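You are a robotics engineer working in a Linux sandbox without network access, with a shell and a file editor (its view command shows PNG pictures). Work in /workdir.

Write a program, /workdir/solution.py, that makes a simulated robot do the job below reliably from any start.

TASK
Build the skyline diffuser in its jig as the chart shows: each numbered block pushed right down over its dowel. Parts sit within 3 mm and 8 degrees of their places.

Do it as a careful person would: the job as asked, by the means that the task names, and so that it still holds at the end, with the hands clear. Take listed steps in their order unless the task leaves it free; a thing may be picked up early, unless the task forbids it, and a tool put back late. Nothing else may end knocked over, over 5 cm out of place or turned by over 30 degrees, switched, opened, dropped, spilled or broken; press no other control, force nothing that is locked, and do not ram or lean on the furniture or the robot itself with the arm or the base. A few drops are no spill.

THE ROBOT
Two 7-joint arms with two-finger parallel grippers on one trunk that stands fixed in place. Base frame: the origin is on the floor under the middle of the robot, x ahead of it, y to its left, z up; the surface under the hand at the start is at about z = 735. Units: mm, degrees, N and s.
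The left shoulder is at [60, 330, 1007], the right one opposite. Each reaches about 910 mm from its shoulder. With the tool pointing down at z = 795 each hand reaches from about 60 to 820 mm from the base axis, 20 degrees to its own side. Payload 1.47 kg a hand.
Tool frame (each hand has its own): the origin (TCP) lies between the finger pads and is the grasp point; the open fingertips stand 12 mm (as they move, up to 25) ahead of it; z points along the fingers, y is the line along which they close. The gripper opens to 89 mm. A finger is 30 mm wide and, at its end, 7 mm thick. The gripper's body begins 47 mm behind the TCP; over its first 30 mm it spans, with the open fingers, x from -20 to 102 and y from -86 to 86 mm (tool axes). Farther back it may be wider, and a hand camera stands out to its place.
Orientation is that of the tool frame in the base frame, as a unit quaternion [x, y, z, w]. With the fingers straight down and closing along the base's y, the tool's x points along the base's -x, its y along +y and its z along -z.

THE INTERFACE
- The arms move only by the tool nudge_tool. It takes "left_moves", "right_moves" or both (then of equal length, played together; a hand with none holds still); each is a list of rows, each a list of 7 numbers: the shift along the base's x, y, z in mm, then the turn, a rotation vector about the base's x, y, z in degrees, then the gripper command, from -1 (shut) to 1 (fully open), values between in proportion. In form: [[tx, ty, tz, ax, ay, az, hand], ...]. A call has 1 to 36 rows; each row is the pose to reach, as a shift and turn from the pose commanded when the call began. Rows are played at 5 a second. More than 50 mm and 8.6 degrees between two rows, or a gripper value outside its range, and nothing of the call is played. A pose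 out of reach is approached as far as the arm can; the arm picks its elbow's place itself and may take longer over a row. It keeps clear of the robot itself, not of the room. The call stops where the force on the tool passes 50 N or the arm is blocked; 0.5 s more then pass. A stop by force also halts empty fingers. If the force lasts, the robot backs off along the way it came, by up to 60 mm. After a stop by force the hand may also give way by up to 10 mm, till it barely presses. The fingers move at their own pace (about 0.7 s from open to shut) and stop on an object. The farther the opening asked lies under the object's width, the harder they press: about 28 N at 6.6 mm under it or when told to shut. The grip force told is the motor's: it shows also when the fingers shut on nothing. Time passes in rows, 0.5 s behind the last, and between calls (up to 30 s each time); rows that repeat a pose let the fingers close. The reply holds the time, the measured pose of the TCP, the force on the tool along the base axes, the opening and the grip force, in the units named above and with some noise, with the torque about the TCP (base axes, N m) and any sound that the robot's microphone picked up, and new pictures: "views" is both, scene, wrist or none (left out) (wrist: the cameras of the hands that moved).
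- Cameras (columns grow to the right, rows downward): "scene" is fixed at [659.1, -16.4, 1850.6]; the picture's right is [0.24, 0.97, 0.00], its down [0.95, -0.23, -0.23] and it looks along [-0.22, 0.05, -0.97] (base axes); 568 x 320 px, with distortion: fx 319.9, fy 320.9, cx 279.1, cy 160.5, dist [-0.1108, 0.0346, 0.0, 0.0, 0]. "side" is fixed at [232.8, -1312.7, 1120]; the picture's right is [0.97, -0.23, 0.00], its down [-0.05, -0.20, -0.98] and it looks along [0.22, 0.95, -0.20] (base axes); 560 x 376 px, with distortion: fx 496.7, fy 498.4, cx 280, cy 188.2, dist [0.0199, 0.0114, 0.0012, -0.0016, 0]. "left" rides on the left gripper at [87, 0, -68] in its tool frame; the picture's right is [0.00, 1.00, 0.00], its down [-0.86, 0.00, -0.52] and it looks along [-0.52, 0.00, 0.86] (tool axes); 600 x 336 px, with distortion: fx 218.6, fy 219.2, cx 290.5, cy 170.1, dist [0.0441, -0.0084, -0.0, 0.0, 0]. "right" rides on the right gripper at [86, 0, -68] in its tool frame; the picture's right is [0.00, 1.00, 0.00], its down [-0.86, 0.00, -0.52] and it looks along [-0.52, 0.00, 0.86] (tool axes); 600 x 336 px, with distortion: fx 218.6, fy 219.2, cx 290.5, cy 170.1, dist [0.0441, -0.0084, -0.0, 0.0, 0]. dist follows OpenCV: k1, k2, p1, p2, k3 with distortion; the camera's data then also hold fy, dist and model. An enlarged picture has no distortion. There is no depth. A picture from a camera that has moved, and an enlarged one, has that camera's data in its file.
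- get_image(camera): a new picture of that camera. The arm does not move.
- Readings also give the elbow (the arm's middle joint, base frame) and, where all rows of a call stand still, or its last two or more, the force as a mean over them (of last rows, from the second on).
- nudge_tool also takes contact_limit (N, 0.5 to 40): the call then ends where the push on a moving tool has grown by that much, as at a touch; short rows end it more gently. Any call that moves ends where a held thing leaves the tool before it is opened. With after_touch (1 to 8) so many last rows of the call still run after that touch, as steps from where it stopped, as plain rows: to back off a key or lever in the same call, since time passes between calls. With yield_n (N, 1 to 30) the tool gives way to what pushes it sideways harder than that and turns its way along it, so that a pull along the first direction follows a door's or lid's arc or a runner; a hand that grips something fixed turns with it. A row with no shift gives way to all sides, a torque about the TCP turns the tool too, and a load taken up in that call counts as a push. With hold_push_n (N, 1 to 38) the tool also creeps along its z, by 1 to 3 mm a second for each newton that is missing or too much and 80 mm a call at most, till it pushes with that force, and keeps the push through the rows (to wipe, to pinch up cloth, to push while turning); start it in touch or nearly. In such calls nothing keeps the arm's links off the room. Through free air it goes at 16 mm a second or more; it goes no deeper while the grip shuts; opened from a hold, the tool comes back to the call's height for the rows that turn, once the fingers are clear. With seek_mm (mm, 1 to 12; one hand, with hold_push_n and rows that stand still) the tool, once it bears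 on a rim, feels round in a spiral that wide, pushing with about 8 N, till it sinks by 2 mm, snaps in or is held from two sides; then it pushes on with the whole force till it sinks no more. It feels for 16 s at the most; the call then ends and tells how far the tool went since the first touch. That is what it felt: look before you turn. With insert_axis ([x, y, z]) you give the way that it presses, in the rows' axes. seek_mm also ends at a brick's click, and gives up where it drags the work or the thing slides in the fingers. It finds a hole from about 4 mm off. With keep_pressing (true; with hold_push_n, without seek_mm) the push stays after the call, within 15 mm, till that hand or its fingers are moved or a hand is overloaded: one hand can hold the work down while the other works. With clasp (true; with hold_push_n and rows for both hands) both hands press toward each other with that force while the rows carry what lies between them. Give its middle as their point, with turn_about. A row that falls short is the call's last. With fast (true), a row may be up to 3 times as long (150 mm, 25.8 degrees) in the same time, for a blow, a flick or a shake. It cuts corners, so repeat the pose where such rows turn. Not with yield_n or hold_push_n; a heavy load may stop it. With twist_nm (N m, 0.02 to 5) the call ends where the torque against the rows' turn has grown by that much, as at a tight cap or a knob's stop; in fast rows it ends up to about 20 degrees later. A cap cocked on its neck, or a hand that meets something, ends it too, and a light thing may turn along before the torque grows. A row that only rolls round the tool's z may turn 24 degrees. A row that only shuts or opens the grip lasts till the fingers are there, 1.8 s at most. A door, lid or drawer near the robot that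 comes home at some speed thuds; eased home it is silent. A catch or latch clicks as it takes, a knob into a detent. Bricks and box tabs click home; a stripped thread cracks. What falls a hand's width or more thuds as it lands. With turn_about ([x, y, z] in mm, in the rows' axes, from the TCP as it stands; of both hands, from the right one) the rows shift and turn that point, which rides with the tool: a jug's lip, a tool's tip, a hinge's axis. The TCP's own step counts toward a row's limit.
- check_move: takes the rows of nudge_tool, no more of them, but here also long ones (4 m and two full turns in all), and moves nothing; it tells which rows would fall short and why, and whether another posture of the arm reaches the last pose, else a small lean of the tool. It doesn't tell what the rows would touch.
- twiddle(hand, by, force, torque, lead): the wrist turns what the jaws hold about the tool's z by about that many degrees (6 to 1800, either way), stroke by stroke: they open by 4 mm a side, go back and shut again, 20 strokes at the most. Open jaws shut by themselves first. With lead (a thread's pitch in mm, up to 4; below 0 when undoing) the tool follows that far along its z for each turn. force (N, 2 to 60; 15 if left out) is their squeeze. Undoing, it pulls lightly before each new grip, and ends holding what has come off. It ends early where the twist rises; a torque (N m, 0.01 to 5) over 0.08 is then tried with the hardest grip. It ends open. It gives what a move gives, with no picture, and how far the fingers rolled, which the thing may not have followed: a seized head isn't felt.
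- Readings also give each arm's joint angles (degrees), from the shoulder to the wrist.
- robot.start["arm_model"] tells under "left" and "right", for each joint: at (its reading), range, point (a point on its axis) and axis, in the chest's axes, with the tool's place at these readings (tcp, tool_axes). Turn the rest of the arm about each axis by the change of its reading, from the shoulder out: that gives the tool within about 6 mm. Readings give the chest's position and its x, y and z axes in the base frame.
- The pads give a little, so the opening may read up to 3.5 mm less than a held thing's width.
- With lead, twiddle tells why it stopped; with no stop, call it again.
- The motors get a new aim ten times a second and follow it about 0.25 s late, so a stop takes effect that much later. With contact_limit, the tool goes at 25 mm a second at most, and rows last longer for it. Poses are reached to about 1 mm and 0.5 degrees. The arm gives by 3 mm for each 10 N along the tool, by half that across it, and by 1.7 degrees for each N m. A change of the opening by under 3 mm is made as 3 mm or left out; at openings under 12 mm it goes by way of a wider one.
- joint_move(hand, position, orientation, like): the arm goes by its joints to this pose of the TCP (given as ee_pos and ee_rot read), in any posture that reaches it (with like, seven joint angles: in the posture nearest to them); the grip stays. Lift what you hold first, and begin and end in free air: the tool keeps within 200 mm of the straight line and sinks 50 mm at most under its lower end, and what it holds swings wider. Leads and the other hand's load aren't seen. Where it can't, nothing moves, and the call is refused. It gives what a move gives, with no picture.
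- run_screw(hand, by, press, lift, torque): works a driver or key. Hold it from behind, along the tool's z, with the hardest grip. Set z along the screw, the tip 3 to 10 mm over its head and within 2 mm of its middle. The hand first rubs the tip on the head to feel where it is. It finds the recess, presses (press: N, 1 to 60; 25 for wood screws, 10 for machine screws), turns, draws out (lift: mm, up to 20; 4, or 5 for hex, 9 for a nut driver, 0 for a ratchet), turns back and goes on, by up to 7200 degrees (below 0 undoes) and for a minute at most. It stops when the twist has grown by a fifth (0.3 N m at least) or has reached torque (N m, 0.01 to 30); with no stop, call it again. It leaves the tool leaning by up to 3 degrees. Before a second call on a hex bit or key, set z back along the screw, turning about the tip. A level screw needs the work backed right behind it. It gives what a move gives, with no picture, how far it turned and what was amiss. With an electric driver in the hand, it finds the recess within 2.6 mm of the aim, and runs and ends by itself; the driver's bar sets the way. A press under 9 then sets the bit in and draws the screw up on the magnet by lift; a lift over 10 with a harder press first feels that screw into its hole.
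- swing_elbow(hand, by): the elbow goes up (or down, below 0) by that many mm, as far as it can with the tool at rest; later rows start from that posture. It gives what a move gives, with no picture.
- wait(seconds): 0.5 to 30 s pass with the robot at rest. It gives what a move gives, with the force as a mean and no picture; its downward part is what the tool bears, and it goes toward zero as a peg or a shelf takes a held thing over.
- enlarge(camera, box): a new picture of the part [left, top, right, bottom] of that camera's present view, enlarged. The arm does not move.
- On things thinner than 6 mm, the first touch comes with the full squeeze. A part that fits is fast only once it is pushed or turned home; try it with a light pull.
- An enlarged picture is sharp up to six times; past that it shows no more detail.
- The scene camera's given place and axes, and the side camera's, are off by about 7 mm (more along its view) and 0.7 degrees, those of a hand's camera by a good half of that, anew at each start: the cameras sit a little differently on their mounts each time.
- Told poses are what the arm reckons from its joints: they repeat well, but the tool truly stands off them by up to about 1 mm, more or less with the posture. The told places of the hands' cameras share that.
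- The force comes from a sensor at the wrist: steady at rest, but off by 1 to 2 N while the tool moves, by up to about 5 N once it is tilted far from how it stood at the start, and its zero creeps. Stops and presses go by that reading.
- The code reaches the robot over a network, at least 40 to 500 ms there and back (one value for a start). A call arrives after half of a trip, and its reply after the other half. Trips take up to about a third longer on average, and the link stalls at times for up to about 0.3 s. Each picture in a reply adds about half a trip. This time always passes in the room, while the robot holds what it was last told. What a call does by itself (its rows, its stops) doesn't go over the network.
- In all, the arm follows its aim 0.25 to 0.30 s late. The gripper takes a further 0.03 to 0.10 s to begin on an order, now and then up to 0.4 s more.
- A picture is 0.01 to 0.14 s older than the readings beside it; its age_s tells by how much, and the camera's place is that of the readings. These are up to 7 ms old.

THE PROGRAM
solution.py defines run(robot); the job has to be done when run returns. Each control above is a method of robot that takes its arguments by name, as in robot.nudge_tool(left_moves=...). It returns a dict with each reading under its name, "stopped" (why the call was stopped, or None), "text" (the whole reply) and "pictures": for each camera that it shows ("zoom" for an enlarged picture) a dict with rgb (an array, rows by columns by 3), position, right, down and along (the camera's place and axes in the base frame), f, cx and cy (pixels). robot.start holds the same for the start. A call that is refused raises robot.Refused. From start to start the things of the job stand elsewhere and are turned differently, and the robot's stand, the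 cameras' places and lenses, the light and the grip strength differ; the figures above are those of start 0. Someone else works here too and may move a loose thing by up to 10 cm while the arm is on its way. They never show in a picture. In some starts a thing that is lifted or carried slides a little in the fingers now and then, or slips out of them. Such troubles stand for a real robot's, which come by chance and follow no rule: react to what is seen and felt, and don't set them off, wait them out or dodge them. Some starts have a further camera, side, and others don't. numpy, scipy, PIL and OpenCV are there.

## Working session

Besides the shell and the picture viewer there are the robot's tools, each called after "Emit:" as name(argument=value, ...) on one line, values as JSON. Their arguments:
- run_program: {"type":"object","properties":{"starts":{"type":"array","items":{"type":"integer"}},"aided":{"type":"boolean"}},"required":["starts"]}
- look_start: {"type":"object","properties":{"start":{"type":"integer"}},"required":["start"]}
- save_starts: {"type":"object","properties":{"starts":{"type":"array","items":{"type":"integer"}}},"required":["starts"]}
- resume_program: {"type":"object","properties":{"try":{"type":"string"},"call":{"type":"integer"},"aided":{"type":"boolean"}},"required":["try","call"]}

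Start 0 reads:
t: 0.0
left_ee_pos: [375.9, 270.0, 1077.1]
left_ee_rot: [0.0, 1.0, 0.0, 0.0]
left_ft_force: [0.0, 0.0, 0.0]
left_torque: [0.0, 0.0, 0.0]
left_gripper_width: 88.9
left_grasp_force: 0.0
left_joint angles: [33.3, -32.2, -16.5, 126.9, -8.7, 84.3, -159.9]
left_elbow: [-27.0, 405.0, 1281.8]
right_ee_pos: [441.3, -138.4, 1045.4]
right_ee_rot: [0.0, 1.0, 0.0, 0.0]
right_ft_force: [0.0, 0.0, 0.0]
right_torque: [0.0, 0.0, 0.0]
right_gripper_width: 88.9
right_grasp_force: 0.2
right_joint angles: [83.4, -16.7, -49.8, 114.6, -13.1, 76.8, -142.1]
right_elbow: [93.9, -386.1, 1297.0]
chest position: [0.1, -0.0, 1007.0]
chest axes: [[1.0, -0.0002, 0.0], [0.0002, 1.0, 0.0], [0.0, 0.0, 1.0]]
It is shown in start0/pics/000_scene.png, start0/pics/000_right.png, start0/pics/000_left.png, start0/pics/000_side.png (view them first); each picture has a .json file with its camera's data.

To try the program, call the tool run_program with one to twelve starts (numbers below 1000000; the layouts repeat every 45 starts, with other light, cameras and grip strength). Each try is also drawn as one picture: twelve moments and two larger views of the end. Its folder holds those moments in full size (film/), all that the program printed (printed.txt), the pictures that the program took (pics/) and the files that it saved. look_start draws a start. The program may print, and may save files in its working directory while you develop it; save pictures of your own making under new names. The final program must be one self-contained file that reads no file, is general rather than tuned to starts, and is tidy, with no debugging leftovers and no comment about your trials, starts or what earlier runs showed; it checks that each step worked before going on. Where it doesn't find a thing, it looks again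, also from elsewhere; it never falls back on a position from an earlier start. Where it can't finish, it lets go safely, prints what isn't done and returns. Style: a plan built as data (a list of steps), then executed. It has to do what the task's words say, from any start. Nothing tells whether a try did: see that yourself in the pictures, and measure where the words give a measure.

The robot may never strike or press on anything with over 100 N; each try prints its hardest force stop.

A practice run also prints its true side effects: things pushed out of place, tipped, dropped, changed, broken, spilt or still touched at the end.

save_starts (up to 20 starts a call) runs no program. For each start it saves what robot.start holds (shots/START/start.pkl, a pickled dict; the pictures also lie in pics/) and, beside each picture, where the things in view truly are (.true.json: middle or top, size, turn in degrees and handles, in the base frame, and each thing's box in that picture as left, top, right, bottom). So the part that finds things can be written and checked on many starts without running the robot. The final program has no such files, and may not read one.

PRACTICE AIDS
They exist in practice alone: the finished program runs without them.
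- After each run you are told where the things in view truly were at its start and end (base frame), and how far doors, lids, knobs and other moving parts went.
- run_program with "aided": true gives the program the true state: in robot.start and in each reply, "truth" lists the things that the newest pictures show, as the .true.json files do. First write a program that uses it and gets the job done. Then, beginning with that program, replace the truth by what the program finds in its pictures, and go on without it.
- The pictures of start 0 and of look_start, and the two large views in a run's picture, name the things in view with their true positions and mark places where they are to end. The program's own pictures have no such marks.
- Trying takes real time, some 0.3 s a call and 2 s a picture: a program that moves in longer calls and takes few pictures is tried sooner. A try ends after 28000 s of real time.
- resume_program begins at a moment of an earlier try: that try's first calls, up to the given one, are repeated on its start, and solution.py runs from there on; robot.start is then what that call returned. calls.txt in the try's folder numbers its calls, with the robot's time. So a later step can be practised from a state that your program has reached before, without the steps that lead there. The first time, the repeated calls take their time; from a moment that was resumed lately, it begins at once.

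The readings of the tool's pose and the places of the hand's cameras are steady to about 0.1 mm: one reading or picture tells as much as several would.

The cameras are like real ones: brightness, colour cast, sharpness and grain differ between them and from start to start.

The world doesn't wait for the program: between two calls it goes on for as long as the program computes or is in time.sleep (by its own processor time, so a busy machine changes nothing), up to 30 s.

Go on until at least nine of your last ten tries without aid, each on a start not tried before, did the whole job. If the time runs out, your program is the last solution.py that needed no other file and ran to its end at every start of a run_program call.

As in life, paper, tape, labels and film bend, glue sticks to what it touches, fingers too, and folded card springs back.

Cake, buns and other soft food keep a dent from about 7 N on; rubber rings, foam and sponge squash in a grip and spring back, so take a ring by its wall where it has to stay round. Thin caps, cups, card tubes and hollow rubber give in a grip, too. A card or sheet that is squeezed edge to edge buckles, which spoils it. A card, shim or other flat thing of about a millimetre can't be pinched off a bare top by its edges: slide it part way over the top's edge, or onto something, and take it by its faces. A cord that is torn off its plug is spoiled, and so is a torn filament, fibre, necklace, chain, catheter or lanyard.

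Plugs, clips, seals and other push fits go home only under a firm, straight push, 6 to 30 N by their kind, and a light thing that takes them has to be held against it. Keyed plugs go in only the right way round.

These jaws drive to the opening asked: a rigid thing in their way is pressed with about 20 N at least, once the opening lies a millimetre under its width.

```bash
cd /workdir; ls -laR . | head -50; cat start0/pics/*.json | head -150; nproc; free -g; python3 -V
```

```text
.:
total 16
drwxr-xr-x  4 agent agent 4096 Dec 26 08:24 .
drwxr-xr-x 22 root  root  4096 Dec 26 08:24 ..
drwxr-xr-x  2 agent agent 4096 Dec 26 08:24 pics
drwxr-xr-x  3 agent agent 4096 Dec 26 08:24 start0

./pics:
total 8
drwxr-xr-x 2 agent agent 4096 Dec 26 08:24 .
drwxr-xr-x 4 agent agent 4096 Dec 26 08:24 ..

./start0:
total 12
drwxr-xr-x 3 agent agent 4096 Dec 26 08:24 .
drwxr-xr-x 4 agent agent 4096 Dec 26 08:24 ..
drwxr-xr-x 2 agent agent 4096 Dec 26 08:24 pics

./start0/pics:
total 1284
drwxr-xr-x 2 agent agent   4096 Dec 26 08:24 .
drwxr-xr-x 3 agent agent   4096 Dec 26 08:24 ..
-rw-r--r-- 1 agent agent    266 Jan  1  1970 000_left.json
-rw-r--r-- 1 agent agent 339243 Jan  1  1970 000_left.png
-rw-r--r-- 1 agent agent    267 Jan  1  1970 000_right.json
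-rw-r--r-- 1 agent agent 294158 Jan  1  1970 000_right.png
-rw-r--r-- 1 agent agent    267 Jan  1  1970 000_scene.json
-rw-r--r-- 1 agent agent 334699 Jan  1  1970 000_scene.png
-rw-r--r-- 1 agent agent    276 Jan  1  1970 000_side.json
-rw-r--r-- 1 agent agent 315966 Jan  1  1970 000_side.png
{"position": [289.5, 269.7, 1145.1], "right": [0.0013, 1.0, 0.0018], "down": [0.8553, -0.0021, 0.5181], "along": [0.5181, 0.0008, -0.8553], "f": 218.6, "cx": 290.5, "cy": 170.1, "fy": 219.2, "dist": [0.0441, -0.0084, -0.0, 0.0, 0], "model": "radial", "age_s": 0.119}{"position": [354.7, -138.6, 1113.3], "right": [0.0019, 1.0, 0.0019], "down": [0.8559, -0.0026, 0.5172], "along": [0.5172, 0.0007, -0.8559], "f": 218.6, "cx": 290.5, "cy": 170.1, "fy": 219.2, "dist": [0.0441, -0.0084, -0.0, 0.0, 0], "model": "radial", "age_s": 0.109}{"position": [659.1, -16.4, 1850.6], "right": [0.2356, 0.9718, 0.0], "down": [0.9469, -0.2296, -0.2253], "along": [-0.2189, 0.0531, -0.9743], "f": 319.9, "cx": 279.1, "cy": 160.5, "fy": 320.9, "dist": [-0.1108, 0.0346, 0.0, 0.0, 0], "model": "radial", "age_s": 0.116}{"position": [232.8, -1312.7, 1120.0], "right": [0.9741, -0.2259, 0.0], "down": [-0.0458, -0.1974, -0.9793], "along": [0.2212, 0.9539, -0.2026], "f": 496.7, "cx": 280.0, "cy": 188.2, "fy": 498.4, "dist": [0.0199, 0.0114, 0.0012, -0.0016, 0], "model": "radial", "age_s": 0.104}2
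               total        used        free      shared  buff/cache   available
Mem:               3           0           3           0           0           3
Swap:              0           0           0
Python 3.13.15
```

View /workdir/start0/pics/000_scene.png

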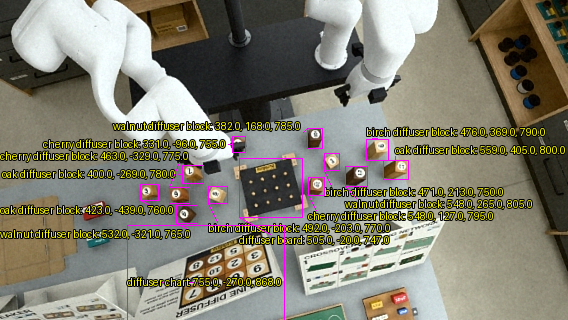

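View /workdir/start0/pics/000_right.png

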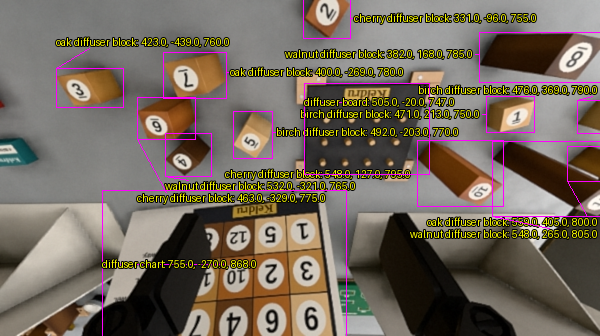

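View /workdir/start0/pics/000_left.png

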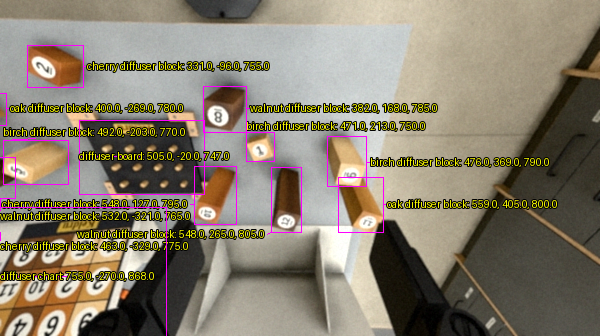

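View /workdir/start0/pics/000_side.png

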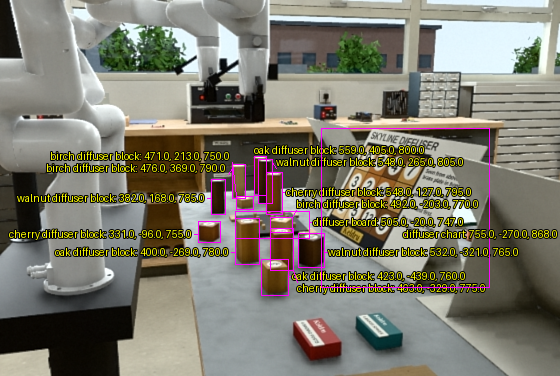

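Emit:
save_starts(starts=[0,1,2,3,4,5,6,7,8,9,10,11,12,13,14,15,16,17,18,19])

```text
shots/0: start.pkl, pics/000_scene.true.json, pics/000_right.true.json, pics/000_left.true.json, pics/000_side.true.json
shots/1: start.pkl, pics/000_scene.true.json, pics/000_right.true.json, pics/000_left.true.json, pics/000_side.true.json
shots/2: start.pkl, pics/000_scene.true.json, pics/000_right.true.json, pics/000_left.true.json, pics/000_side.true.json
shots/3: start.pkl, pics/000_scene.true.json, pics/000_right.true.json, pics/000_left.true.json, pics/000_side.true.json
shots/4: start.pkl, pics/000_scene.true.json, pics/000_right.true.json, pics/000_left.true.json, pics/000_side.true.json
shots/5: start.pkl, pics/000_scene.true.json, pics/000_right.true.json, pics/000_left.true.json, pics/000_side.true.json
shots/6: start.pkl, pics/000_scene.true.json, pics/000_right.true.json, pics/000_left.true.json, pics/000_side.true.json
shots/7: start.pkl, pics/000_scene.true.json, pics/000_right.true.json, pics/000_left.true.json, pics/000_side.true.json
shots/8: start.pkl, pics/000_scene.true.json, pics/000_right.true.json, pics/000_left.true.json, pics/000_side.true.json
shots/9: start.pkl, pics/000_scene.true.json, pics/000_right.true.json, pics/000_left.true.json, pics/000_side.true.json
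shots/10: start.pkl, pics/000_scene.true.json, pics/000_right.true.json, pics/000_left.true.json, pics/000_side.true.json
shots/11: start.pkl, pics/000_scene.true.json, pics/000_right.true.json, pics/000_left.true.json, pics/000_side.true.json
shots/12: start.pkl, pics/000_scene.true.json, pics/000_right.true.json, pics/000_left.true.json, pics/000_side.true.json
shots/13: start.pkl, pics/000_scene.true.json, pics/000_right.true.json, pics/000_left.true.json, pics/000_side.true.json
shots/14: start.pkl, pics/000_scene.true.json, pics/000_right.true.json, pics/000_left.true.json, pics/000_side.true.json
shots/15: start.pkl, pics/000_scene.true.json, pics/000_right.true.json, pics/000_left.true.json, pics/000_side.true.json
shots/16: start.pkl, pics/000_scene.true.json, pics/000_right.true.json, pics/000_left.true.json, pics/000_side.true.json
shots/17: start.pkl, pics/000_scene.true.json, pics/000_right.true.json, pics/000_left.true.json, pics/000_side.true.json
shots/18: start.pkl, pics/000_scene.true.json, pics/000_right.true.json, pics/000_left.true.json, pics/000_side.true.json
shots/19: start.pkl, pics/000_scene.true.json, pics/000_right.true.json, pics/000_left.true.json, pics/000_side.true.json
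```

Emit:
save_starts(starts=[20,21,22,23,24,25,26,27,28,29,30,31,32,33,34,35,36,37,38,39])

```text
shots/20: start.pkl, pics/000_scene.true.json, pics/000_right.true.json, pics/000_left.true.json, pics/000_side.true.json
shots/21: start.pkl, pics/000_scene.true.json, pics/000_right.true.json, pics/000_left.true.json, pics/000_side.true.json
shots/22: start.pkl, pics/000_scene.true.json, pics/000_right.true.json, pics/000_left.true.json, pics/000_side.true.json
shots/23: start.pkl, pics/000_scene.true.json, pics/000_right.true.json, pics/000_left.true.json, pics/000_side.true.json
shots/24: start.pkl, pics/000_scene.true.json, pics/000_right.true.json, pics/000_left.true.json, pics/000_side.true.json
shots/25: start.pkl, pics/000_scene.true.json, pics/000_right.true.json, pics/000_left.true.json, pics/000_side.true.json
shots/26: start.pkl, pics/000_scene.true.json, pics/000_right.true.json, pics/000_left.true.json, pics/000_side.true.json
shots/27: start.pkl, pics/000_scene.true.json, pics/000_right.true.json, pics/000_left.true.json, pics/000_side.true.json
shots/28: start.pkl, pics/000_scene.true.json, pics/000_right.true.json, pics/000_left.true.json, pics/000_side.true.json
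shots/29: start.pkl, pics/000_scene.true.json, pics/000_right.true.json, pics/000_left.true.json, pics/000_side.true.json
shots/30: start.pkl, pics/000_scene.true.json, pics/000_right.true.json, pics/000_left.true.json, pics/000_side.true.json
shots/31: start.pkl, pics/000_scene.true.json, pics/000_right.true.json, pics/000_left.true.json, pics/000_side.true.json
shots/32: start.pkl, pics/000_scene.true.json, pics/000_right.true.json, pics/000_left.true.json, pics/000_side.true.json
shots/33: start.pkl, pics/000_scene.true.json, pics/000_right.true.json, pics/000_left.true.json, pics/000_side.true.json
shots/34: start.pkl, pics/000_scene.true.json, pics/000_right.true.json, pics/000_left.true.json, pics/000_side.true.json
shots/35: start.pkl, pics/000_scene.true.json, pics/000_right.true.json, pics/000_left.true.json, pics/000_side.true.json
shots/36: start.pkl, pics/000_scene.true.json, pics/000_right.true.json, pics/000_left.true.json, pics/000_side.true.json
shots/37: start.pkl, pics/000_scene.true.json, pics/000_right.true.json, pics/000_left.true.json, pics/000_side.true.json
shots/38: start.pkl, pics/000_scene.true.json, pics/000_right.true.json, pics/000_left.true.json, pics/000_side.true.json
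shots/39: start.pkl, pics/000_scene.true.json, pics/000_right.true.json, pics/000_left.true.json, pics/000_side.true.json
```

```bash
cd /workdir; ls -R shots/0; cat shots/0/pics/000_scene.true.json; echo; python3 -c "
import pickle
s=pickle.load(open('shots/0/start.pkl','rb'))
for k,v in s.items():
    if k=='pictures':
        for c,p in v.items(): print(c,{a:(b if a!='rgb' else b.shape) for a,b in p.items()})
    else: print(k,':',v)
"; pip list 2>/dev/null; fc-list | head
```

```text
shots/0:
pics
start.pkl

shots/0/pics:
000_left.json
000_left.png
000_left.true.json
000_right.json
000_right.png
000_right.true.json
000_scene.json
000_scene.png
000_scene.true.json
000_side.json
000_side.png
000_side.true.json
{"time_s": 0.0, "things": [{"name": "birch diffuser block", "centre": [476.0, 369.0, 790.0], "size": [40.0, 40.0, 110.0], "yaw": -6.0, "tilt": 0, "foot_top_z": [735.0, 845.0], "box": [366, 139, 388, 160]}, {"name": "birch diffuser block", "centre": [471.0, 213.0, 750.0], "size": [40.0, 40.0, 30.0], "yaw": 107.0, "tilt": 0, "foot_top_z": [735.0, 765.0], "box": [324, 153, 339, 170]}, {"name": "walnut diffuser block", "centre": [382.0, 168.0, 785.0], "size": [40.0, 40.0, 100.0], "yaw": -100.0, "tilt": 0, "foot_top_z": [735.0, 835.0], "box": [307, 128, 322, 148]}, {"name": "cherry diffuser block", "centre": [331.0, -96.0, 755.0], "size": [40.0, 40.0, 40.0], "yaw": 148.0, "tilt": 0, "foot_top_z": [735.0, 775.0], "box": [232, 136, 245, 152]}, {"name": "oak diffuser block", "centre": [400.0, -269.0, 780.0], "size": [40.0, 40.0, 90.0], "yaw": -81.0, "tilt": 0, "foot_top_z": [735.0, 825.0], "box": [182, 165, 203, 183]}, {"name": "oak diffuser block", "centre": [423.0, -439.0, 760.0], "size": [40.0, 40.0, 50.0], "yaw": 97.0, "tilt": 0, "foot_top_z": [735.0, 785.0], "box":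 [140, 184, 158, 200]}, {"name": "oak diffuser block", "centre": [559.0, 405.0, 800.0], "size": [40.0, 40.0, 130.0], "yaw": -110.0, "tilt": 0, "foot_top_z": [735.0, 865.0], "box": [383, 160, 408, 179]}, {"name": "walnut diffuser block", "centre": [548.0, 265.0, 805.0], "size": [40.0, 40.0, 140.0], "yaw": 161.0, "tilt": 0, "foot_top_z": [735.0, 875.0], "box": [345, 166, 367, 186]}, {"name": "cherry diffuser block", "centre": [548.0, 127.0, 795.0], "size": [40.0, 40.0, 120.0], "yaw": -21.0, "tilt": 0, "foot_top_z": [735.0, 855.0], "box": [308, 177, 324, 195]}, {"name": "birch diffuser block", "centre": [492.0, -203.0, 770.0], "size": [40.0, 40.0, 70.0], "yaw": 145.0, "tilt": 0, "foot_top_z": [735.0, 805.0], "box": [208, 186, 227, 203]}, {"name": "walnut diffuser block", "centre": [532.0, -321.0, 765.0], "size": [40.0, 40.0, 60.0], "yaw": -53.0, "tilt": 0, "foot_top_z": [735.0, 795.0], "box": [176, 205, 197, 223]}, {"name": "cherry diffuser block", "centre": [463.0, -329.0, 775.0], "size": [40.0, 40.0, 80.0], "yaw": -90.0, "tilt": 0, "foot_top_z": [735.0, 815.0], "box": [169, 187, 189, 203]}, {"name": "diffuser board", "centre": [505.0, -20.0, 747.0], "size": [190.0, 166.0, 24.0], "yaw": -90.0, "tilt": 0, "foot_top_z": [735.0, 759.0], "box": [239, 158, 302, 217]}, {"name": "diffuser chart", "centre": [755.0, -270.0, 868.0], "size": [420.0, 193.0, 265.0], "yaw": -82.0, "tilt": 0, "foot_top_z": [735.0, 1000.0], "box": [127, 225, 284, 334]}]}
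stopped : None
text : t: 0.0
left_ee_pos: [375.9, 270.0, 1077.1]
left_ee_rot: [0.0, 1.0, 0.0, 0.0]
left_ft_force: [0.0, 0.0, 0.0]
left_torque: [0.0, 0.0, 0.0]
left_gripper_width: 88.9
left_grasp_force: 0.0
left_joint angles: [33.3, -32.2, -16.5, 126.9, -8.7, 84.3, -159.9]
left_elbow: [-27.0, 405.0, 1281.8]
right_ee_pos: [441.3, -138.4, 1045.4]
right_ee_rot: [0.0, 1.0, 0.0, 0.0]
right_ft_force: [0.0, 0.0, 0.0]
right_torque: [0.0, 0.0, 0.0]
right_gripper_width: 88.9
right_grasp_force: 0.2
right_joint angles: [83.4, -16.7, -49.8, 114.6, -13.1, 76.8, -142.1]
right_elbow: [93.9, -386.1, 1297.0]
chest position: [0.1, -0.0, 1007.0]
chest axes: [[1.0, -0.0002, 0.0], [0.0002, 1.0, 0.0], [0.0, 0.0, 1.0]]
t : 0.0
left_ee_pos : [375.9, 270.0, 1077.1]
left_ee_rot : [0.0, 1.0, 0.0, 0.0]
left_ft_force : [0.0, 0.0, 0.0]
left_torque : [0.0, 0.0, 0.0]
left_gripper_width : 88.9
left_grasp_force : 0.0
left_joint angles : [33.3, -32.2, -16.5, 126.9, -8.7, 84.3, -159.9]
left_elbow : [-27.0, 405.0, 1281.8]
right_ee_pos : [441.3, -138.4, 1045.4]
right_ee_rot : [0.0, 1.0, 0.0, 0.0]
right_ft_force : [0.0, 0.0, 0.0]
right_torque : [0.0, 0.0, 0.0]
right_gripper_width : 88.9
right_grasp_force : 0.2
right_joint angles : [83.4, -16.7, -49.8, 114.6, -13.1, 76.8, -142.1]
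right_elbow : [93.9, -386.1, 1297.0]
chest position : [0.1, -0.0, 1007.0]
chest axes : [[1.0, -0.0002, 0.0], [0.0002, 1.0, 0.0], [0.0, 0.0, 1.0]]
scene {'position': array([ 659.1,  -16.4, 1850.6]), 'right': array([0.2356, 0.9718, 0.    ]), 'down': array([ 0.9469, -0.2296, -0.2253]), 'along': array([-0.2189,  0.0531, -0.9743]), 'f': 319.9, 'cx': 279.1, 'cy': 160.5, 'fy': 320.9, 'dist': array([-0.1108,  0.0346,  0.    ,  0.    ,  0.    ]), 'model': 'radial', 'age_s': 0.116, 'rgb': (320, 568, 3)}
right {'position': array([ 354.7, -138.6, 1113.3]), 'right': array([0.0019, 1.    , 0.0019]), 'down': array([ 0.8559, -0.0026,  0.5172]), 'along': array([ 5.172e-01,  7.000e-04, -8.559e-01]), 'f': 218.6, 'cx': 290.5, 'cy': 170.1, 'fy': 219.2, 'dist': array([ 0.0441, -0.0084, -0.    ,  0.    ,  0.    ]), 'model': 'radial', 'age_s': 0.109, 'rgb': (336, 600, 3)}
left {'position': array([ 289.5,  269.7, 1145.1]), 'right': array([0.0013, 1.    , 0.0018]), 'down': array([ 0.8553, -0.0021,  0.5181]), 'along': array([ 5.181e-01,  8.000e-04, -8.553e-01]), 'f': 218.6, 'cx': 290.5, 'cy': 170.1, 'fy': 219.2, 'dist': array([ 0.0441, -0.0084, -0.    ,  0.    ,  0.    ]), 'model': 'radial', 'age_s': 0.119, 'rgb': (336, 600, 3)}
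side {'position': array([  232.8, -1312.7,  1120. ]), 'right': array([ 0.9741, -0.2259,  0.    ]), 'down': array([-0.0458, -0.1974, -0.9793]), 'along': array([ 0.2212,  0.9539, -0.2026]), 'f': 496.7, 'cx': 280.0, 'cy': 188.2, 'fy': 498.4, 'dist': array([ 0.0199,  0.0114,  0.0012, -0.0016,  0.    ]), 'model': 'radial', 'age_s': 0.104, 'rgb': (376, 560, 3)}
arm_model : {'left': {'at': [33.26, -32.24, -16.5, 126.92, -8.74, 84.29, -159.91], 'range': [[-175.0, 175.0], [-116.0, 118.0], [-175.0, 175.0], [-3.0, 181.0], [-175.0, 175.0], [-95.0, 178.0], [-175.0, 175.0]], 'point': [[60.0, 330.0, 0.0], [60.0, 330.0, 0.0], [-70.7, 415.7, 247.8], [-26.9, 404.8, 274.7], [304.4, 296.3, 316.9], [304.4, 296.3, 316.9], [375.8, 270.2, 220.0]], 'axis': [[0.0, 0.0, -1.0], [0.5484, 0.8362, 0.0], [0.4461, -0.2926, -0.8458], [0.325, 0.9335, -0.1515], [-0.9346, 0.3415, 0.0991], [0.3432, 0.9393, -0.0003], [-0.0002, 0.0004, 1.0]], 'slides': [False, False, False, False, False, False, False], 'tcp': [375.8, 270.2, 70.2], 'tool_axes': [[-1.0, -0.0003, -0.0002], [-0.0003, 1.0, -0.0004], [0.0002, -0.0004, -1.0]]}, 'right': {'at': [83.36, -16.74, -49.8, 114.59, -13.05, 76.78, -142.15], 'range': [[-175.0, 175.0], [-116.0, 118.0], [-175.0, 175.0], [-3.0, 181.0], [-175.0, 175.0], [-95.0, 178.0], [-175.0, 175.0]], 'point': [[60.0, -330.0, 0.0], [60.0, -330.0, 0.0], [50.2, -413.8, 280.6], [93.8, -386.2, 290.3], [381.5, -184.9, 285.3], [381.5, -184.9, 285.3], [441.5, -138.3, 188.2]], 'axis': [[0.0, 0.0, 1.0], [-0.9933, 0.1156, 0.0], [-0.0333, -0.2861, 0.9576], [-0.5566, 0.8011, 0.22], [0.7687, 0.5971, -0.2294], [-0.6134, 0.7898, 0.0002], [-0.0007, -0.0003, -1.0]], 'slides': [False, False, False, False, False, False, False], 'tcp': [441.4, -138.4, 38.4], 'tool_axes': [[-1.0, 0.0003, 0.0007], [0.0003, 1.0, -0.0003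], [-0.0007, -0.0003, -1.0]]}}bash: fc-list: command not found
```

Emit:
save_starts(starts=[40,41,42,43,44])

```text
shots/40: start.pkl, pics/000_scene.true.json, pics/000_right.true.json, pics/000_left.true.json, pics/000_side.true.json
shots/41: start.pkl, pics/000_scene.true.json, pics/000_right.true.json, pics/000_left.true.json, pics/000_side.true.json
shots/42: start.pkl, pics/000_scene.true.json, pics/000_right.true.json, pics/000_left.true.json, pics/000_side.true.json
shots/43: start.pkl, pics/000_scene.true.json, pics/000_right.true.json, pics/000_left.true.json, pics/000_side.true.json
shots/44: start.pkl, pics/000_scene.true.json, pics/000_right.true.json, pics/000_left.true.json, pics/000_side.true.json
```

```bash
cd /workdir; mkdir -p tmp; cat > tmp/ov.py <<'E'
import pickle,json,glob,numpy as np,cv2
for s in range(45):
    try: st=pickle.load(open(f'shots/{s}/start.pkl','rb'))
    except: continue
    T={}
    for f in glob.glob(f'shots/{s}/pics/*.true.json'):
        for t in json.load(open(f))['things']:
            T[(t['name'],tuple(t['centre']))]=t
    bl=[t for t in T.values() if 'block' in t['name']]
    ot=[t for t in T.values() if 'block' not in t['name']]
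    print(s,list(st['pictures']),len(bl),sorted(int(t['size'][2]) for t in bl),set(tuple(t['size'][:2]) for t in bl),[(t['name'][9:],t['centre'],t['size'],t['yaw']) for t in ot], 'z',set(t['foot_top_z'][0] for t in bl))
E
python3 tmp/ov.py; python3 -c "
import cv2,scipy,numpy,PIL;print(cv2.__version__,scipy.__version__,numpy.__version__,PIL.__version__)
import importlib
for m in ['torch','sklearn','matplotlib','numba']:
    print(m, importlib.util.find_spec(m))
"; find / -name "*.ttf" -o -name "*.otf" 2>/dev/null | head
```

```text
0 ['scene', 'right', 'left', 'side'] 12 [30, 40, 50, 60, 70, 80, 90, 100, 110, 120, 130, 140] {(40.0, 40.0)} [('board', [505.0, -20.0, 747.0], [190.0, 166.0, 24.0], -90.0), ('chart', [755.0, -270.0, 868.0], [420.0, 193.0, 265.0], -82.0)] z {735.0}
1 ['scene', 'right', 'left', 'side'] 12 [30, 40, 50, 60, 70, 80, 90, 100, 110, 120, 130, 140] {(40.0, 40.0)} [('board', [505.0, -120.0, 747.0], [190.0, 166.0, 24.0], -90.0), ('', [791.0, 120.0, 868.0], [420.0, 193.0, 265.0], 90.0)] z {735.0}
2 ['scene', 'right', 'left', 'side'] 12 [30, 40, 50, 60, 70, 80, 90, 100, 110, 120, 130, 140] {(40.0, 40.0)} [('board', [705.0, 30.0, 747.0], [190.0, 166.0, 24.0], -90.0)] z {735.0}
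3 ['scene', 'right', 'left', 'side'] 12 [30, 40, 50, 60, 70, 80, 90, 100, 110, 120, 130, 140] {(40.0, 40.0)} [('board', [655.0, -20.0, 747.0], [190.0, 166.0, 24.0], -90.0)] z {735.0}
4 ['scene', 'right', 'left', 'side'] 12 [30, 40, 50, 60, 70, 80, 90, 100, 110, 120, 130, 140] {(40.0, 40.0)} [('board', [555.0, -120.0, 747.0], [190.0, 166.0, 24.0], -90.0)] z {735.0}
5 ['scene', 'right', 'left', 'side'] 12 [30, 40, 50, 60, 70, 80, 90, 100, 110, 120, 130, 140] {(40.0, 40.0)} [('board', [605.0, -120.0, 747.0], [190.0, 166.0, 24.0], -90.0)] z {735.0}
6 ['scene', 'right', 'left', 'side'] 12 [30, 40, 50, 60, 70, 80, 90, 100, 110, 120, 130, 140] {(40.0, 40.0)} [('chart', [800.0, -308.0, 868.0], [420.0, 193.0, 265.0], -87.0), ('board', [555.0, -70.0, 747.0], [190.0, 166.0, 24.0], -90.0)] z {735.0}
4.12.0 1.16.1 2.3.5 12.3.0
torch None
sklearn None
matplotlib None
numba None
  File "/workdir/tmp/ov.py", line 11, in <module>
    print(s,list(st['pictures']),len(bl),sorted(int(t['size'][2]) for t in bl),set(tuple(t['size'][:2]) for t in bl),[(t['name'][9:],t['centre'],t['size'],t['yaw']) for t in ot], 'z',set(t['foot_top_z'][0] for t in bl))
                                                                                                                                                 ~^^^^^^^^
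KeyError: 'size'
```

```bash
cd /workdir; cat > tmp/ov.py <<'E'
import pickle,json,glob,numpy as np,cv2
for s in range(45):
    st=pickle.load(open(f'shots/{s}/start.pkl','rb'))
    T={}
    for f in glob.glob(f'shots/{s}/pics/*.true.json'):
        for t in json.load(open(f))['things']:
            T[(t['name'],tuple(t.get('centre',[0])))]=t
    bl=[t for t in T.values() if 'block' in t['name']]
    ot=[t for t in T.values() if 'block' not in t['name']]
    c=np.array([t['centre'] for t in bl if 'centre' in t])
    d=np.linalg.norm(c[:,None,:2]-c[None,:,:2],axis=2)+np.eye(len(c))*1e4
    print(s,len(st['pictures']),len(bl),'x',c[:,0].min(),c[:,0].max(),'y',c[:,1].min(),c[:,1].max(),'dmin %.0f'%d.min(),[(t['name'],t.get('centre'),t.get('yaw')) for t in ot], 'z',set(t.get('foot_top_z',[0])[0] for t in bl), st['left_ee_pos'],st['right_ee_pos'], st['chest position'])
    for t in T.values():
        if 'size' not in t: print('    ',t)
E
python3 tmp/ov.py
```

```text
0 4 12 x 331.0 559.0 y -439.0 405.0 dmin 69 [('diffuser board', [505.0, -20.0, 747.0], -90.0), ('diffuser chart', [755.0, -270.0, 868.0], -82.0)] z {735.0} [375.9, 270.0, 1077.1] [441.3, -138.4, 1045.4] [0.1, -0.0, 1007.0]
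1 4 12 x 333.0 587.0 y -471.0 278.0 dmin 73 [('diffuser board', [505.0, -120.0, 747.0], -90.0), ('leaflet', [791.0, 120.0, 868.0], 90.0)] z {735.0} [437.6, 148.9, 1005.3] [383.8, -258.1, 1081.4] [-0.0, -0.1, 1007.0]
2 4 12 x 557.0 778.0 y -327.0 458.0 dmin 78 [('diffuser board', [705.0, 30.0, 747.0], -90.0)] z {735.0} [387.5, 252.4, 1069.6] [456.3, -77.1, 973.8] [0.0, 0.1, 1006.9]
3 4 12 x 523.0 795.0 y -372.0 357.0 dmin 80 [('diffuser board', [655.0, -20.0, 747.0], -90.0)] z {735.0} [421.2, 190.7, 1068.7] [477.6, -115.0, 997.5] [-0.1, -0.1, 1006.9]
4 4 12 x 390.0 655.0 y -495.0 263.0 dmin 70 [('diffuser board', [555.0, -120.0, 747.0], -90.0)] z {735.0} [367.7, 134.9, 1081.8] [419.1, -195.9, 1031.2] [0.1, 0.0, 1007.0]
5 4 12 x 439.0 746.0 y -469.0 191.0 dmin 81 [('diffuser board', [605.0, -120.0, 747.0], -90.0)] z {735.0} [432.9, 163.9, 1030.9] [399.4, -231.9, 1053.4] [0.1, 0.2, 1007.2]
6 4 12 x 415.0 628.0 y -471.0 255.0 dmin 74 [('diffuser chart', [800.0, -308.0, 868.0], -87.0), ('diffuser board', [555.0, -70.0, 747.0], -90.0)] z {735.0} [373.1, 119.0, 1070.4] [579.1, -295.1, 1016.0] [0.1, 0.1, 1006.8]
7 4 12 x 450.0 699.0 y -439.0 235.0 dmin 83 [('binding post pack', [540.0, -705.0, 746.0], -86.0), ('brown spares box right front ear', [468.0, -876.0, 736.0], None), ('spike pack', [640.0, -705.0, 746.0], -86.0), ('brown spares box inner wall', [585.0, -819.0, 736.0], None)] z {735.0} [373.0, 118.0, 1078.7] [348.9, -607.3, 1003.5] [-0.2, 0.1, 1007.1]
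     {'name': 'brown spares box right front ear', 'centre': [468.0, -876.0, 736.0], 'handles': [[472.0, -853.0, 736.0]], 'moves': 'turns', 'axis': [1.0, 0.0, 0.0], 'pivot': [467.0, -905.0, 736.0], 'now': -0.0, 'shut_open': [90.0, 0.0]}
     {'name': 'brown spares box inner wall', 'centre': [585.0, -819.0, 736.0], 'handles': [[585.0, -802.0, 736.0]], 'moves': 'turns', 'axis': [1.0, 0.0, 0.0], 'pivot': [585.0, -844.0, 736.0], 'now': -0.0, 'shut_open': [90.0, 0.0]}
8 4 12 x 425.0 747.0 y -579.0 151.0 dmin 72 [('diffuser board', [605.0, -170.0, 747.0], -90.0)] z {735.0} [448.7, 114.5, 1031.9] [375.2, -271.3, 1081.5] [0.0, -0.1, 1007.0]
9 4 12 x 429.0 747.0 y -603.0 250.0 dmin 72 [('diffuser board', [605.0, -170.0, 747.0], -90.0)] z {735.0} [437.0, 151.6, 1031.0] [379.1, -264.9, 1081.5] [0.0, -0.0, 1007.0]
10 4 12 x 332.0 642.0 y -518.0 203.0 dmin 65 [('diffuser board', [505.0, -170.0, 747.0], -90.0), ('leaflet', [791.0, 70.0, 868.0], 90.0), ('diffuser chart', [739.0, -444.0, 868.0], -98.0)] z {735.0} [445.6, 123.6, 979.5] [425.0, -272.9, 1071.7] [0.2, -0.1, 1006.9]
11 4 12 x 478.0 789.0 y -468.0 310.0 dmin 99 [('diffuser board', [655.0, -20.0, 747.0], -90.0)] z {735.0} [451.2, 266.6, 1073.6] [440.0, -143.9, 1053.3] [-0.3, 0.1, 1007.2]
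12 4 12 x 373.0 701.0 y -407.0 326.0 dmin 91 [('diffuser board', [555.0, -20.0, 747.0], -90.0)] z {735.0} [412.6, 209.2, 1071.4] [441.5, -138.5, 1054.6] [-0.1, 0.0, 1007.0]
13 4 12 x 383.0 682.0 y -376.0 379.0 dmin 76 [('diffuser board', [555.0, -20.0, 747.0], -90.0), ('diffuser chart', [809.0, -269.0, 868.0], -86.0)] z {735.0} [389.6, 250.3, 1059.6] [440.5, -142.4, 990.3] [-0.0, -0.0, 1007.0]
14 4 12 x 475.0 784.0 y -469.0 315.0 dmin 82 [('diffuser board', [655.0, -70.0, 747.0], -90.0)] z {735.0} [427.2, 179.3, 1005.5] [490.8, -149.5, 972.1] [0.0, 0.1, 1006.7]
15 4 12 x 437.0 711.0 y -381.0 318.0 dmin 70 [('diffuser board', [605.0, -20.0, 747.0], -90.0)] z {735.0} [460.8, 270.5, 990.7] [435.3, -156.1, 1010.1] [0.1, 0.1, 1006.8]
16 4 12 x 492.0 798.0 y -576.0 193.0 dmin 74 [('diffuser board', [655.0, -120.0, 747.0], -90.0), ('diffuser chart', [936.0, -348.0, 868.0], -94.0)] z {735.0} [373.9, 115.8, 1076.9] [590.4, -307.7, 983.7] [0.0, 0.0, 1006.9]
17 4 12 x 525.0 780.0 y -483.0 363.0 dmin 94 [('diffuser board', [655.0, -70.0, 747.0], -90.0)] z {735.0} [400.6, 231.8, 1037.2] [444.1, -128.6, 1000.8] [-0.0, -0.1, 1007.1]
18 4 12 x 432.0 731.0 y -534.0 272.0 dmin 75 [('diffuser board', [605.0, -120.0, 747.0], -90.0)] z {735.0} [472.2, 131.6, 1003.1] [428.4, -175.5, 1024.0] [0.2, 0.0, 1006.9]
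19 4 12 x 496.0 751.0 y -562.0 152.0 dmin 72 [('diffuser board', [655.0, -170.0, 747.0], -90.0)] z {735.0} [491.6, 613.2, 1028.1] [412.2, -211.0, 1028.1] [-0.2, 0.0, 1007.0]
20 4 12 x 421.0 694.0 y -449.0 249.0 dmin 70 [('leaflet', [891.0, 170.0, 868.0], 90.0), ('diffuser board', [605.0, -70.0, 747.0], -90.0)] z {735.0} [615.7, 217.8, 982.5] [404.1, -224.7, 1055.6] [-0.1, 0.0, 1007.0]
21 4 12 x 437.0 685.0 y -340.0 453.0 dmin 65 [('diffuser board', [605.0, 30.0, 747.0], -90.0), ('diffuser chart', [860.0, -198.0, 868.0], -81.0)] z {735.0} [468.2, 289.1, 993.0] [447.1, -119.7, 992.5] [-0.1, -0.0, 1007.0]
22 4 12 x 493.0 792.0 y -403.0 376.0 dmin 85 [('diffuser board', [655.0, -20.0, 747.0], -90.0)] z {735.0} [494.4, 326.7, 1044.3] [432.4, -163.8, 1065.0] [0.0, -0.0, 1007.0]
23 4 12 x 384.0 679.0 y -488.0 295.0 dmin 103 [('diffuser board', [555.0, -120.0, 747.0], -90.0)] z {735.0} [463.0, 652.4, 991.4] [417.2, -200.3, 1056.1] [-0.1, -0.1, 1007.0]
24 4 12 x 417.0 684.0 y -433.0 327.0 dmin 77 [('diffuser board', [555.0, -20.0, 747.0], -90.0), ('diffuser chart', [797.0, -291.0, 868.0], -98.0)] z {735.0} [415.8, 202.9, 1081.5] [432.0, -165.3, 1006.7] [0.0, -0.0, 1006.9]
25 4 12 x 409.0 679.0 y -545.0 209.0 dmin 89 [('diffuser board', [555.0, -120.0, 747.0], -90.0), ('leaflet', [841.0, 120.0, 868.0], 90.0)] z {735.0} [448.7, 111.6, 972.0] [427.0, -179.2, 1056.4] [0.1, -0.2, 1007.0]
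26 4 12 x 515.0 770.0 y -353.0 383.0 dmin 77 [('binding post pack', [590.0, -655.0, 746.0], -86.0), ('brown spares box right front ear', [518.0, -826.0, 736.0], None)] z {735.0} [449.9, 287.9, 1015.0] [379.3, -572.0, 1068.5] [-0.1, -0.0, 1007.0]
     {'name': 'brown spares box right front ear', 'centre': [518.0, -826.0, 736.0], 'handles': [[522.0, -803.0, 736.0]], 'moves': 'turns', 'axis': [1.0, 0.0, 0.0], 'pivot': [517.0, -855.0, 736.0], 'now': -0.0, 'shut_open': [90.0, 0.0]}
27 4 12 x 530.0 837.0 y -382.0 320.0 dmin 99 [('diffuser board', [705.0, -20.0, 747.0], -90.0)] z {735.0} [429.8, 170.5, 1016.4] [441.5, -140.8, 1010.5] [0.0, 0.0, 1006.9]
28 4 12 x 387.0 640.0 y -379.0 360.0 dmin 89 [('diffuser board', [555.0, 30.0, 747.0], -90.0)] z {735.0} [405.0, 318.1, 1073.0] [381.4, -89.3, 1063.6] [-0.0, 0.2, 1007.2]
29 4 12 x 383.0 682.0 y -448.0 342.0 dmin 85 [('diffuser board', [555.0, -20.0, 747.0], -90.0), ('diffuser chart', [835.0, -238.0, 868.0], -98.0)] z {735.0} [448.3, 263.1, 1055.6] [441.0, -141.0, 995.5] [-0.0, 0.0, 1007.0]
30 4 12 x 357.0 639.0 y -351.0 342.0 dmin 81 [('diffuser board', [505.0, -20.0, 747.0], -90.0), ('leaflet', [791.0, 220.0, 868.0], 90.0), ('diffuser chart', [795.0, -238.0, 868.0], -84.0)] z {735.0} [467.3, 259.1, 996.4] [431.1, -168.4, 1045.2] [-0.0, 0.1, 1007.0]
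31 4 12 x 380.0 627.0 y -342.0 335.0 dmin 76 [('diffuser board', [555.0, -20.0, 747.0], -90.0), ('diffuser chart', [828.0, -241.0, 868.0], -78.0), ('leaflet', [841.0, 220.0, 868.0], 90.0)] z {735.0} [442.9, 283.1, 993.1] [454.2, -87.2, 992.3] [-0.1, -0.1, 1007.1]
32 4 12 x 380.0 687.0 y -349.0 352.0 dmin 76 [('diffuser board', [555.0, -20.0, 747.0], -90.0), ('diffuser chart', [795.0, -239.0, 868.0], -82.0)] z {735.0} [396.9, 238.0, 1037.9] [423.3, -187.2, 1042.4] [-0.1, -0.1, 1006.9]
33 4 12 x 389.0 696.0 y -437.0 285.0 dmin 71 [('diffuser board', [555.0, -20.0, 747.0], -90.0), ('diffuser chart', [836.0, -222.0, 868.0], -90.0)] z {735.0} [423.1, 188.2, 1005.6] [493.0, -202.6, 979.8] [-0.2, 0.1, 1007.1]
34 4 12 x 383.0 675.0 y -576.0 169.0 dmin 85 [('diffuser board', [555.0, -170.0, 747.0], -90.0)] z {735.0} [388.2, 51.6, 1064.8] [394.5, -241.0, 1049.4] [0.1, -0.1, 1007.0]
35 4 12 x 502.0 782.0 y -474.0 328.0 dmin 78 [('diffuser board', [655.0, -70.0, 747.0], -90.0)] z {735.0} [411.9, 211.3, 1081.3] [469.4, -222.5, 995.4] [-0.1, -0.1, 1007.0]
36 4 12 x 393.0 688.0 y -467.0 286.0 dmin 77 [('diffuser board', [555.0, -70.0, 747.0], -90.0), ('diffuser chart', [814.0, -293.0, 868.0], -93.0)] z {735.0} [403.5, 225.1, 1047.7] [440.2, -143.3, 982.8] [-0.0, 0.1, 1007.1]
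37 4 12 x 506.0 724.0 y -453.0 334.0 dmin 80 [('diffuser board', [655.0, -20.0, 747.0], -90.0), ('diffuser chart', [902.0, -276.0, 868.0], -93.0)] z {735.0} [427.0, 179.0, 1011.8] [555.0, -257.1, 981.6] [-0.1, -0.1, 1006.9]
38 4 12 x 450.0 736.0 y -378.0 404.0 dmin 71 [('diffuser board', [605.0, 30.0, 747.0], -90.0)] z {735.0} [385.5, 255.4, 1052.1] [447.1, -117.9, 979.2] [-0.1, -0.0, 1006.9]
39 4 12 x 445.0 750.0 y -321.0 393.0 dmin 80 [('diffuser board', [605.0, 30.0, 747.0], -90.0)] z {735.0} [457.5, 300.5, 993.1] [440.9, -140.5, 1055.1] [0.1, -0.2, 1006.9]
40 4 12 x 356.0 586.0 y -518.0 298.0 dmin 75 [('diffuser chart', [755.0, -368.0, 868.0], -79.0), ('diffuser board', [505.0, -120.0, 747.0], -90.0), ('leaflet', [791.0, 120.0, 868.0], 90.0)] z {735.0} [470.2, 207.9, 974.4] [541.2, -266.3, 979.4] [0.1, 0.1, 1007.0]
41 4 12 x 424.0 700.0 y -430.0 382.0 dmin 70 [('diffuser board', [605.0, -20.0, 747.0], -90.0)] z {735.0} [387.2, 253.8, 1081.2] [456.5, -75.1, 990.9] [0.1, -0.0, 1007.1]
42 4 12 x 518.0 785.0 y -587.0 240.0 dmin 71 [] z {735.0} [433.0, 163.2, 1063.7] [314.0, -640.2, 1081.9] [-0.2, 0.1, 1007.1]
43 4 12 x 394.0 647.0 y -501.0 249.0 dmin 73 [('diffuser board', [555.0, -70.0, 747.0], -90.0)] z {735.0} [430.9, 169.3, 1039.0] [413.8, -207.3, 1050.8] [-0.0, 0.1, 1007.1]
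44 4 12 x 419.0 719.0 y -478.0 333.0 dmin 98 [('diffuser board', [605.0, -70.0, 747.0], -90.0), ('leaflet', [891.0, 170.0, 868.0], 90.0)] z {735.0} [554.8, 329.5, 980.7] [370.1, -127.2, 1077.3] [-0.2, -0.0, 1007.2]
```

```bash
cd /workdir; cat > tmp/mont.py <<'E'
import pickle,sys,numpy as np,cv2
cam=sys.argv[1]; ss=[int(a) for a in sys.argv[3:]]
ims=[]
for s in ss:
    st=pickle.load(open(f'shots/{s}/start.pkl','rb'))
    if cam not in st['pictures']: continue
    im=st['pictures'][cam]['rgb'][:,:,::-1].copy()
    cv2.putText(im,str(s),(5,20),0,0.7,(0,0,255),2)
    ims.append(im)
while len(ims)%3: ims.append(ims[0]*0)
cv2.imwrite(sys.argv[2],np.vstack([np.hstack(ims[i:i+3]) for i in range(0,len(ims),3)]))
E
python3 tmp/mont.py scene tmp/a.png 0 1 2 3 4 5 6 7 8 9 10 11
```

```text
(no output)
```

View /workdir/tmp/a.png

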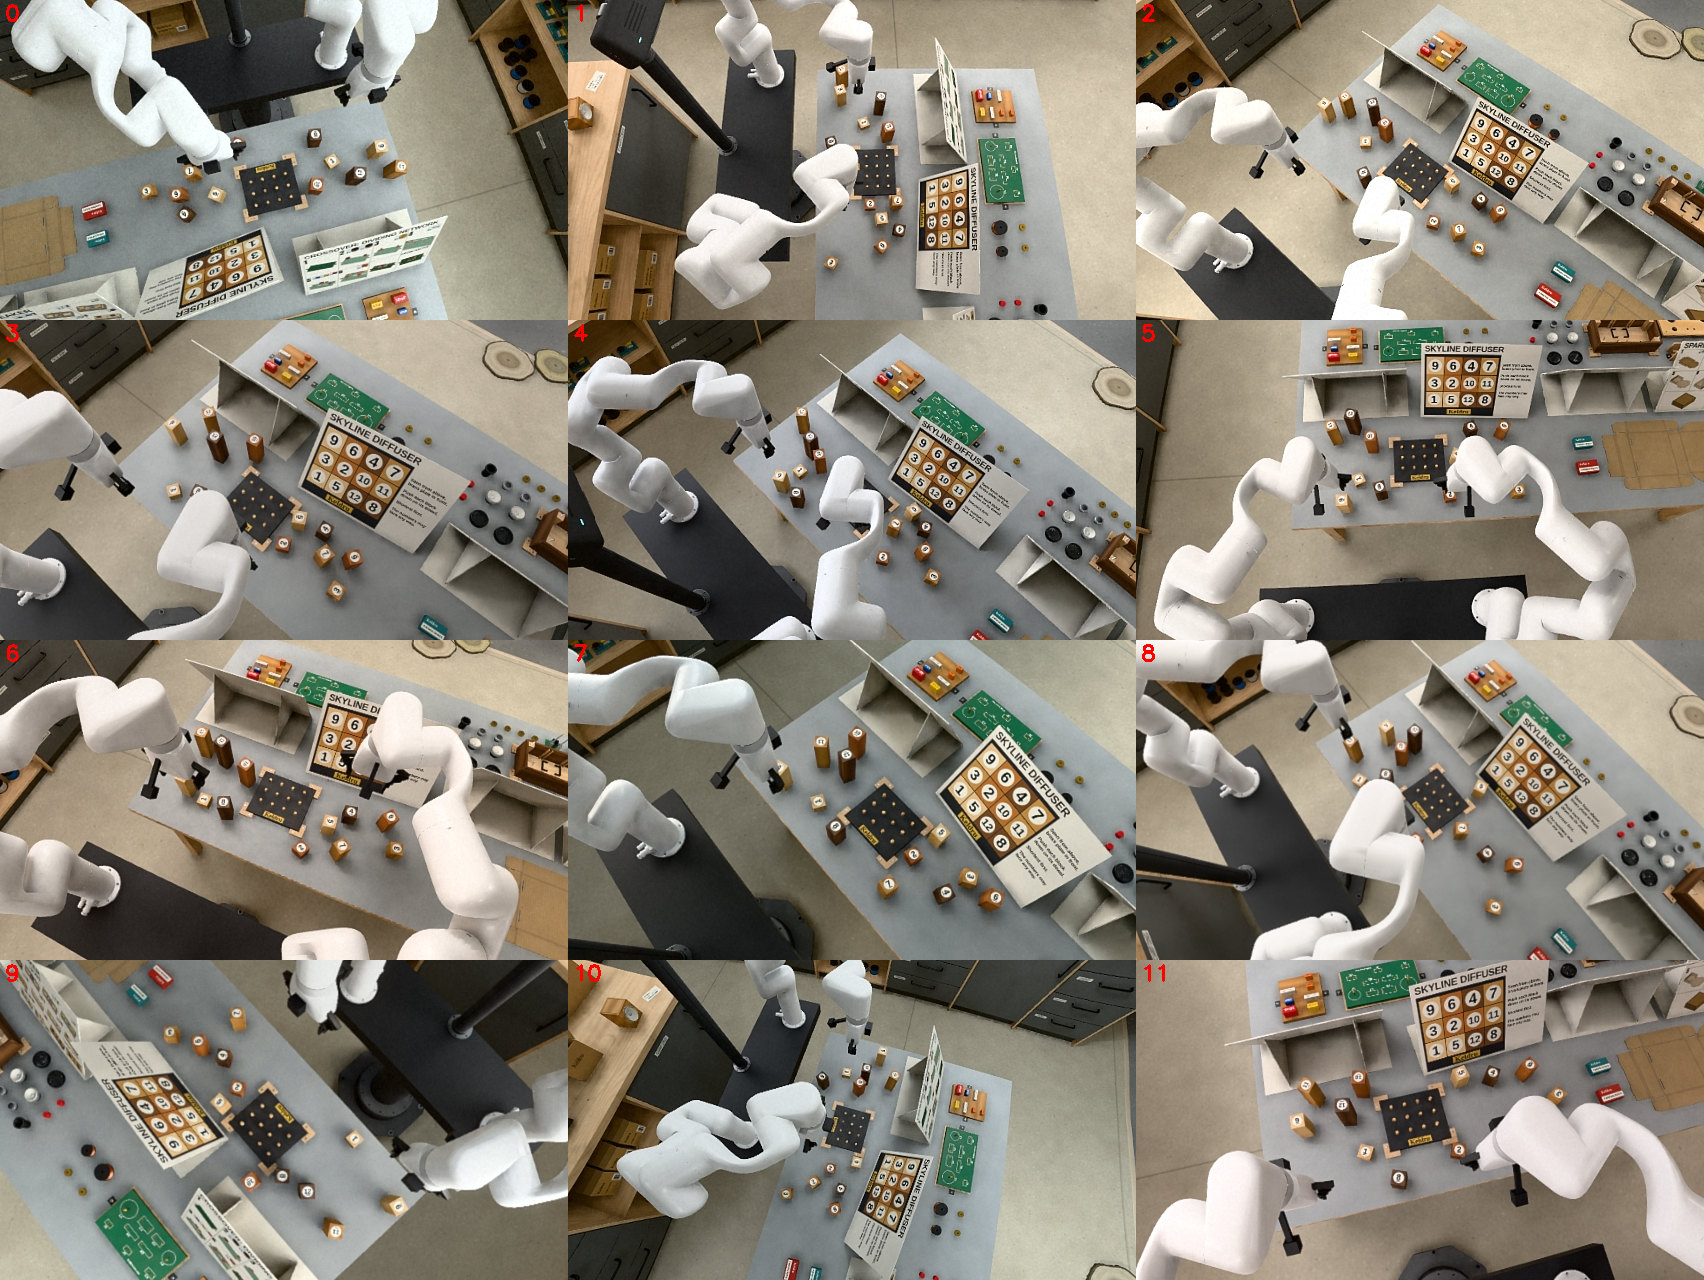

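```bash
cd /workdir; python3 tmp/mont.py scene tmp/a.png 12 13 14 15 16 17 18 19 20 21 22 23 24 25 26; python3 tmp/mont.py scene tmp/b.png 27 28 29 30 31 32 33 34 35 36 37 38 39 40 41 42 43 44
cat > solution.py <<'E'
import numpy as np
def run(robot):
    r=robot.enlarge(camera='scene',box=[280,20,410,110])
    print(r['text']); print({k:v for k,v in r['pictures']['zoom'].items() if k!='rgb'}, r['pictures']['zoom']['rgb'].shape)
    r=robot.enlarge(camera='scene',box=[250,100,350,180])
    print(r['text']); print({k:v for k,v in r['pictures']['zoom'].items() if k!='rgb'}, r['pictures']['zoom']['rgb'].shape)
    r=robot.enlarge(camera='scene',box=[0,0,568,320])
    print(r['text']); print({k:v for k,v in r['pictures']['zoom'].items() if k!='rgb'}, r['pictures']['zoom']['rgb'].shape)
    r=robot.enlarge(camera='right',box=[200,50,400,200])
    print(r['text']); print({k:v for k,v in r['pictures']['zoom'].items() if k!='rgb'}, r['pictures']['zoom']['rgb'].shape)
    r=robot.enlarge(camera='right',box=[0,0,600,336])
    print(r['text']); print({k:v for k,v in r['pictures']['zoom'].items() if k!='rgb'}, r['pictures']['zoom']['rgb'].shape)
    print(robot.start.get('truth'))
E
```

```text
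(no output)
```

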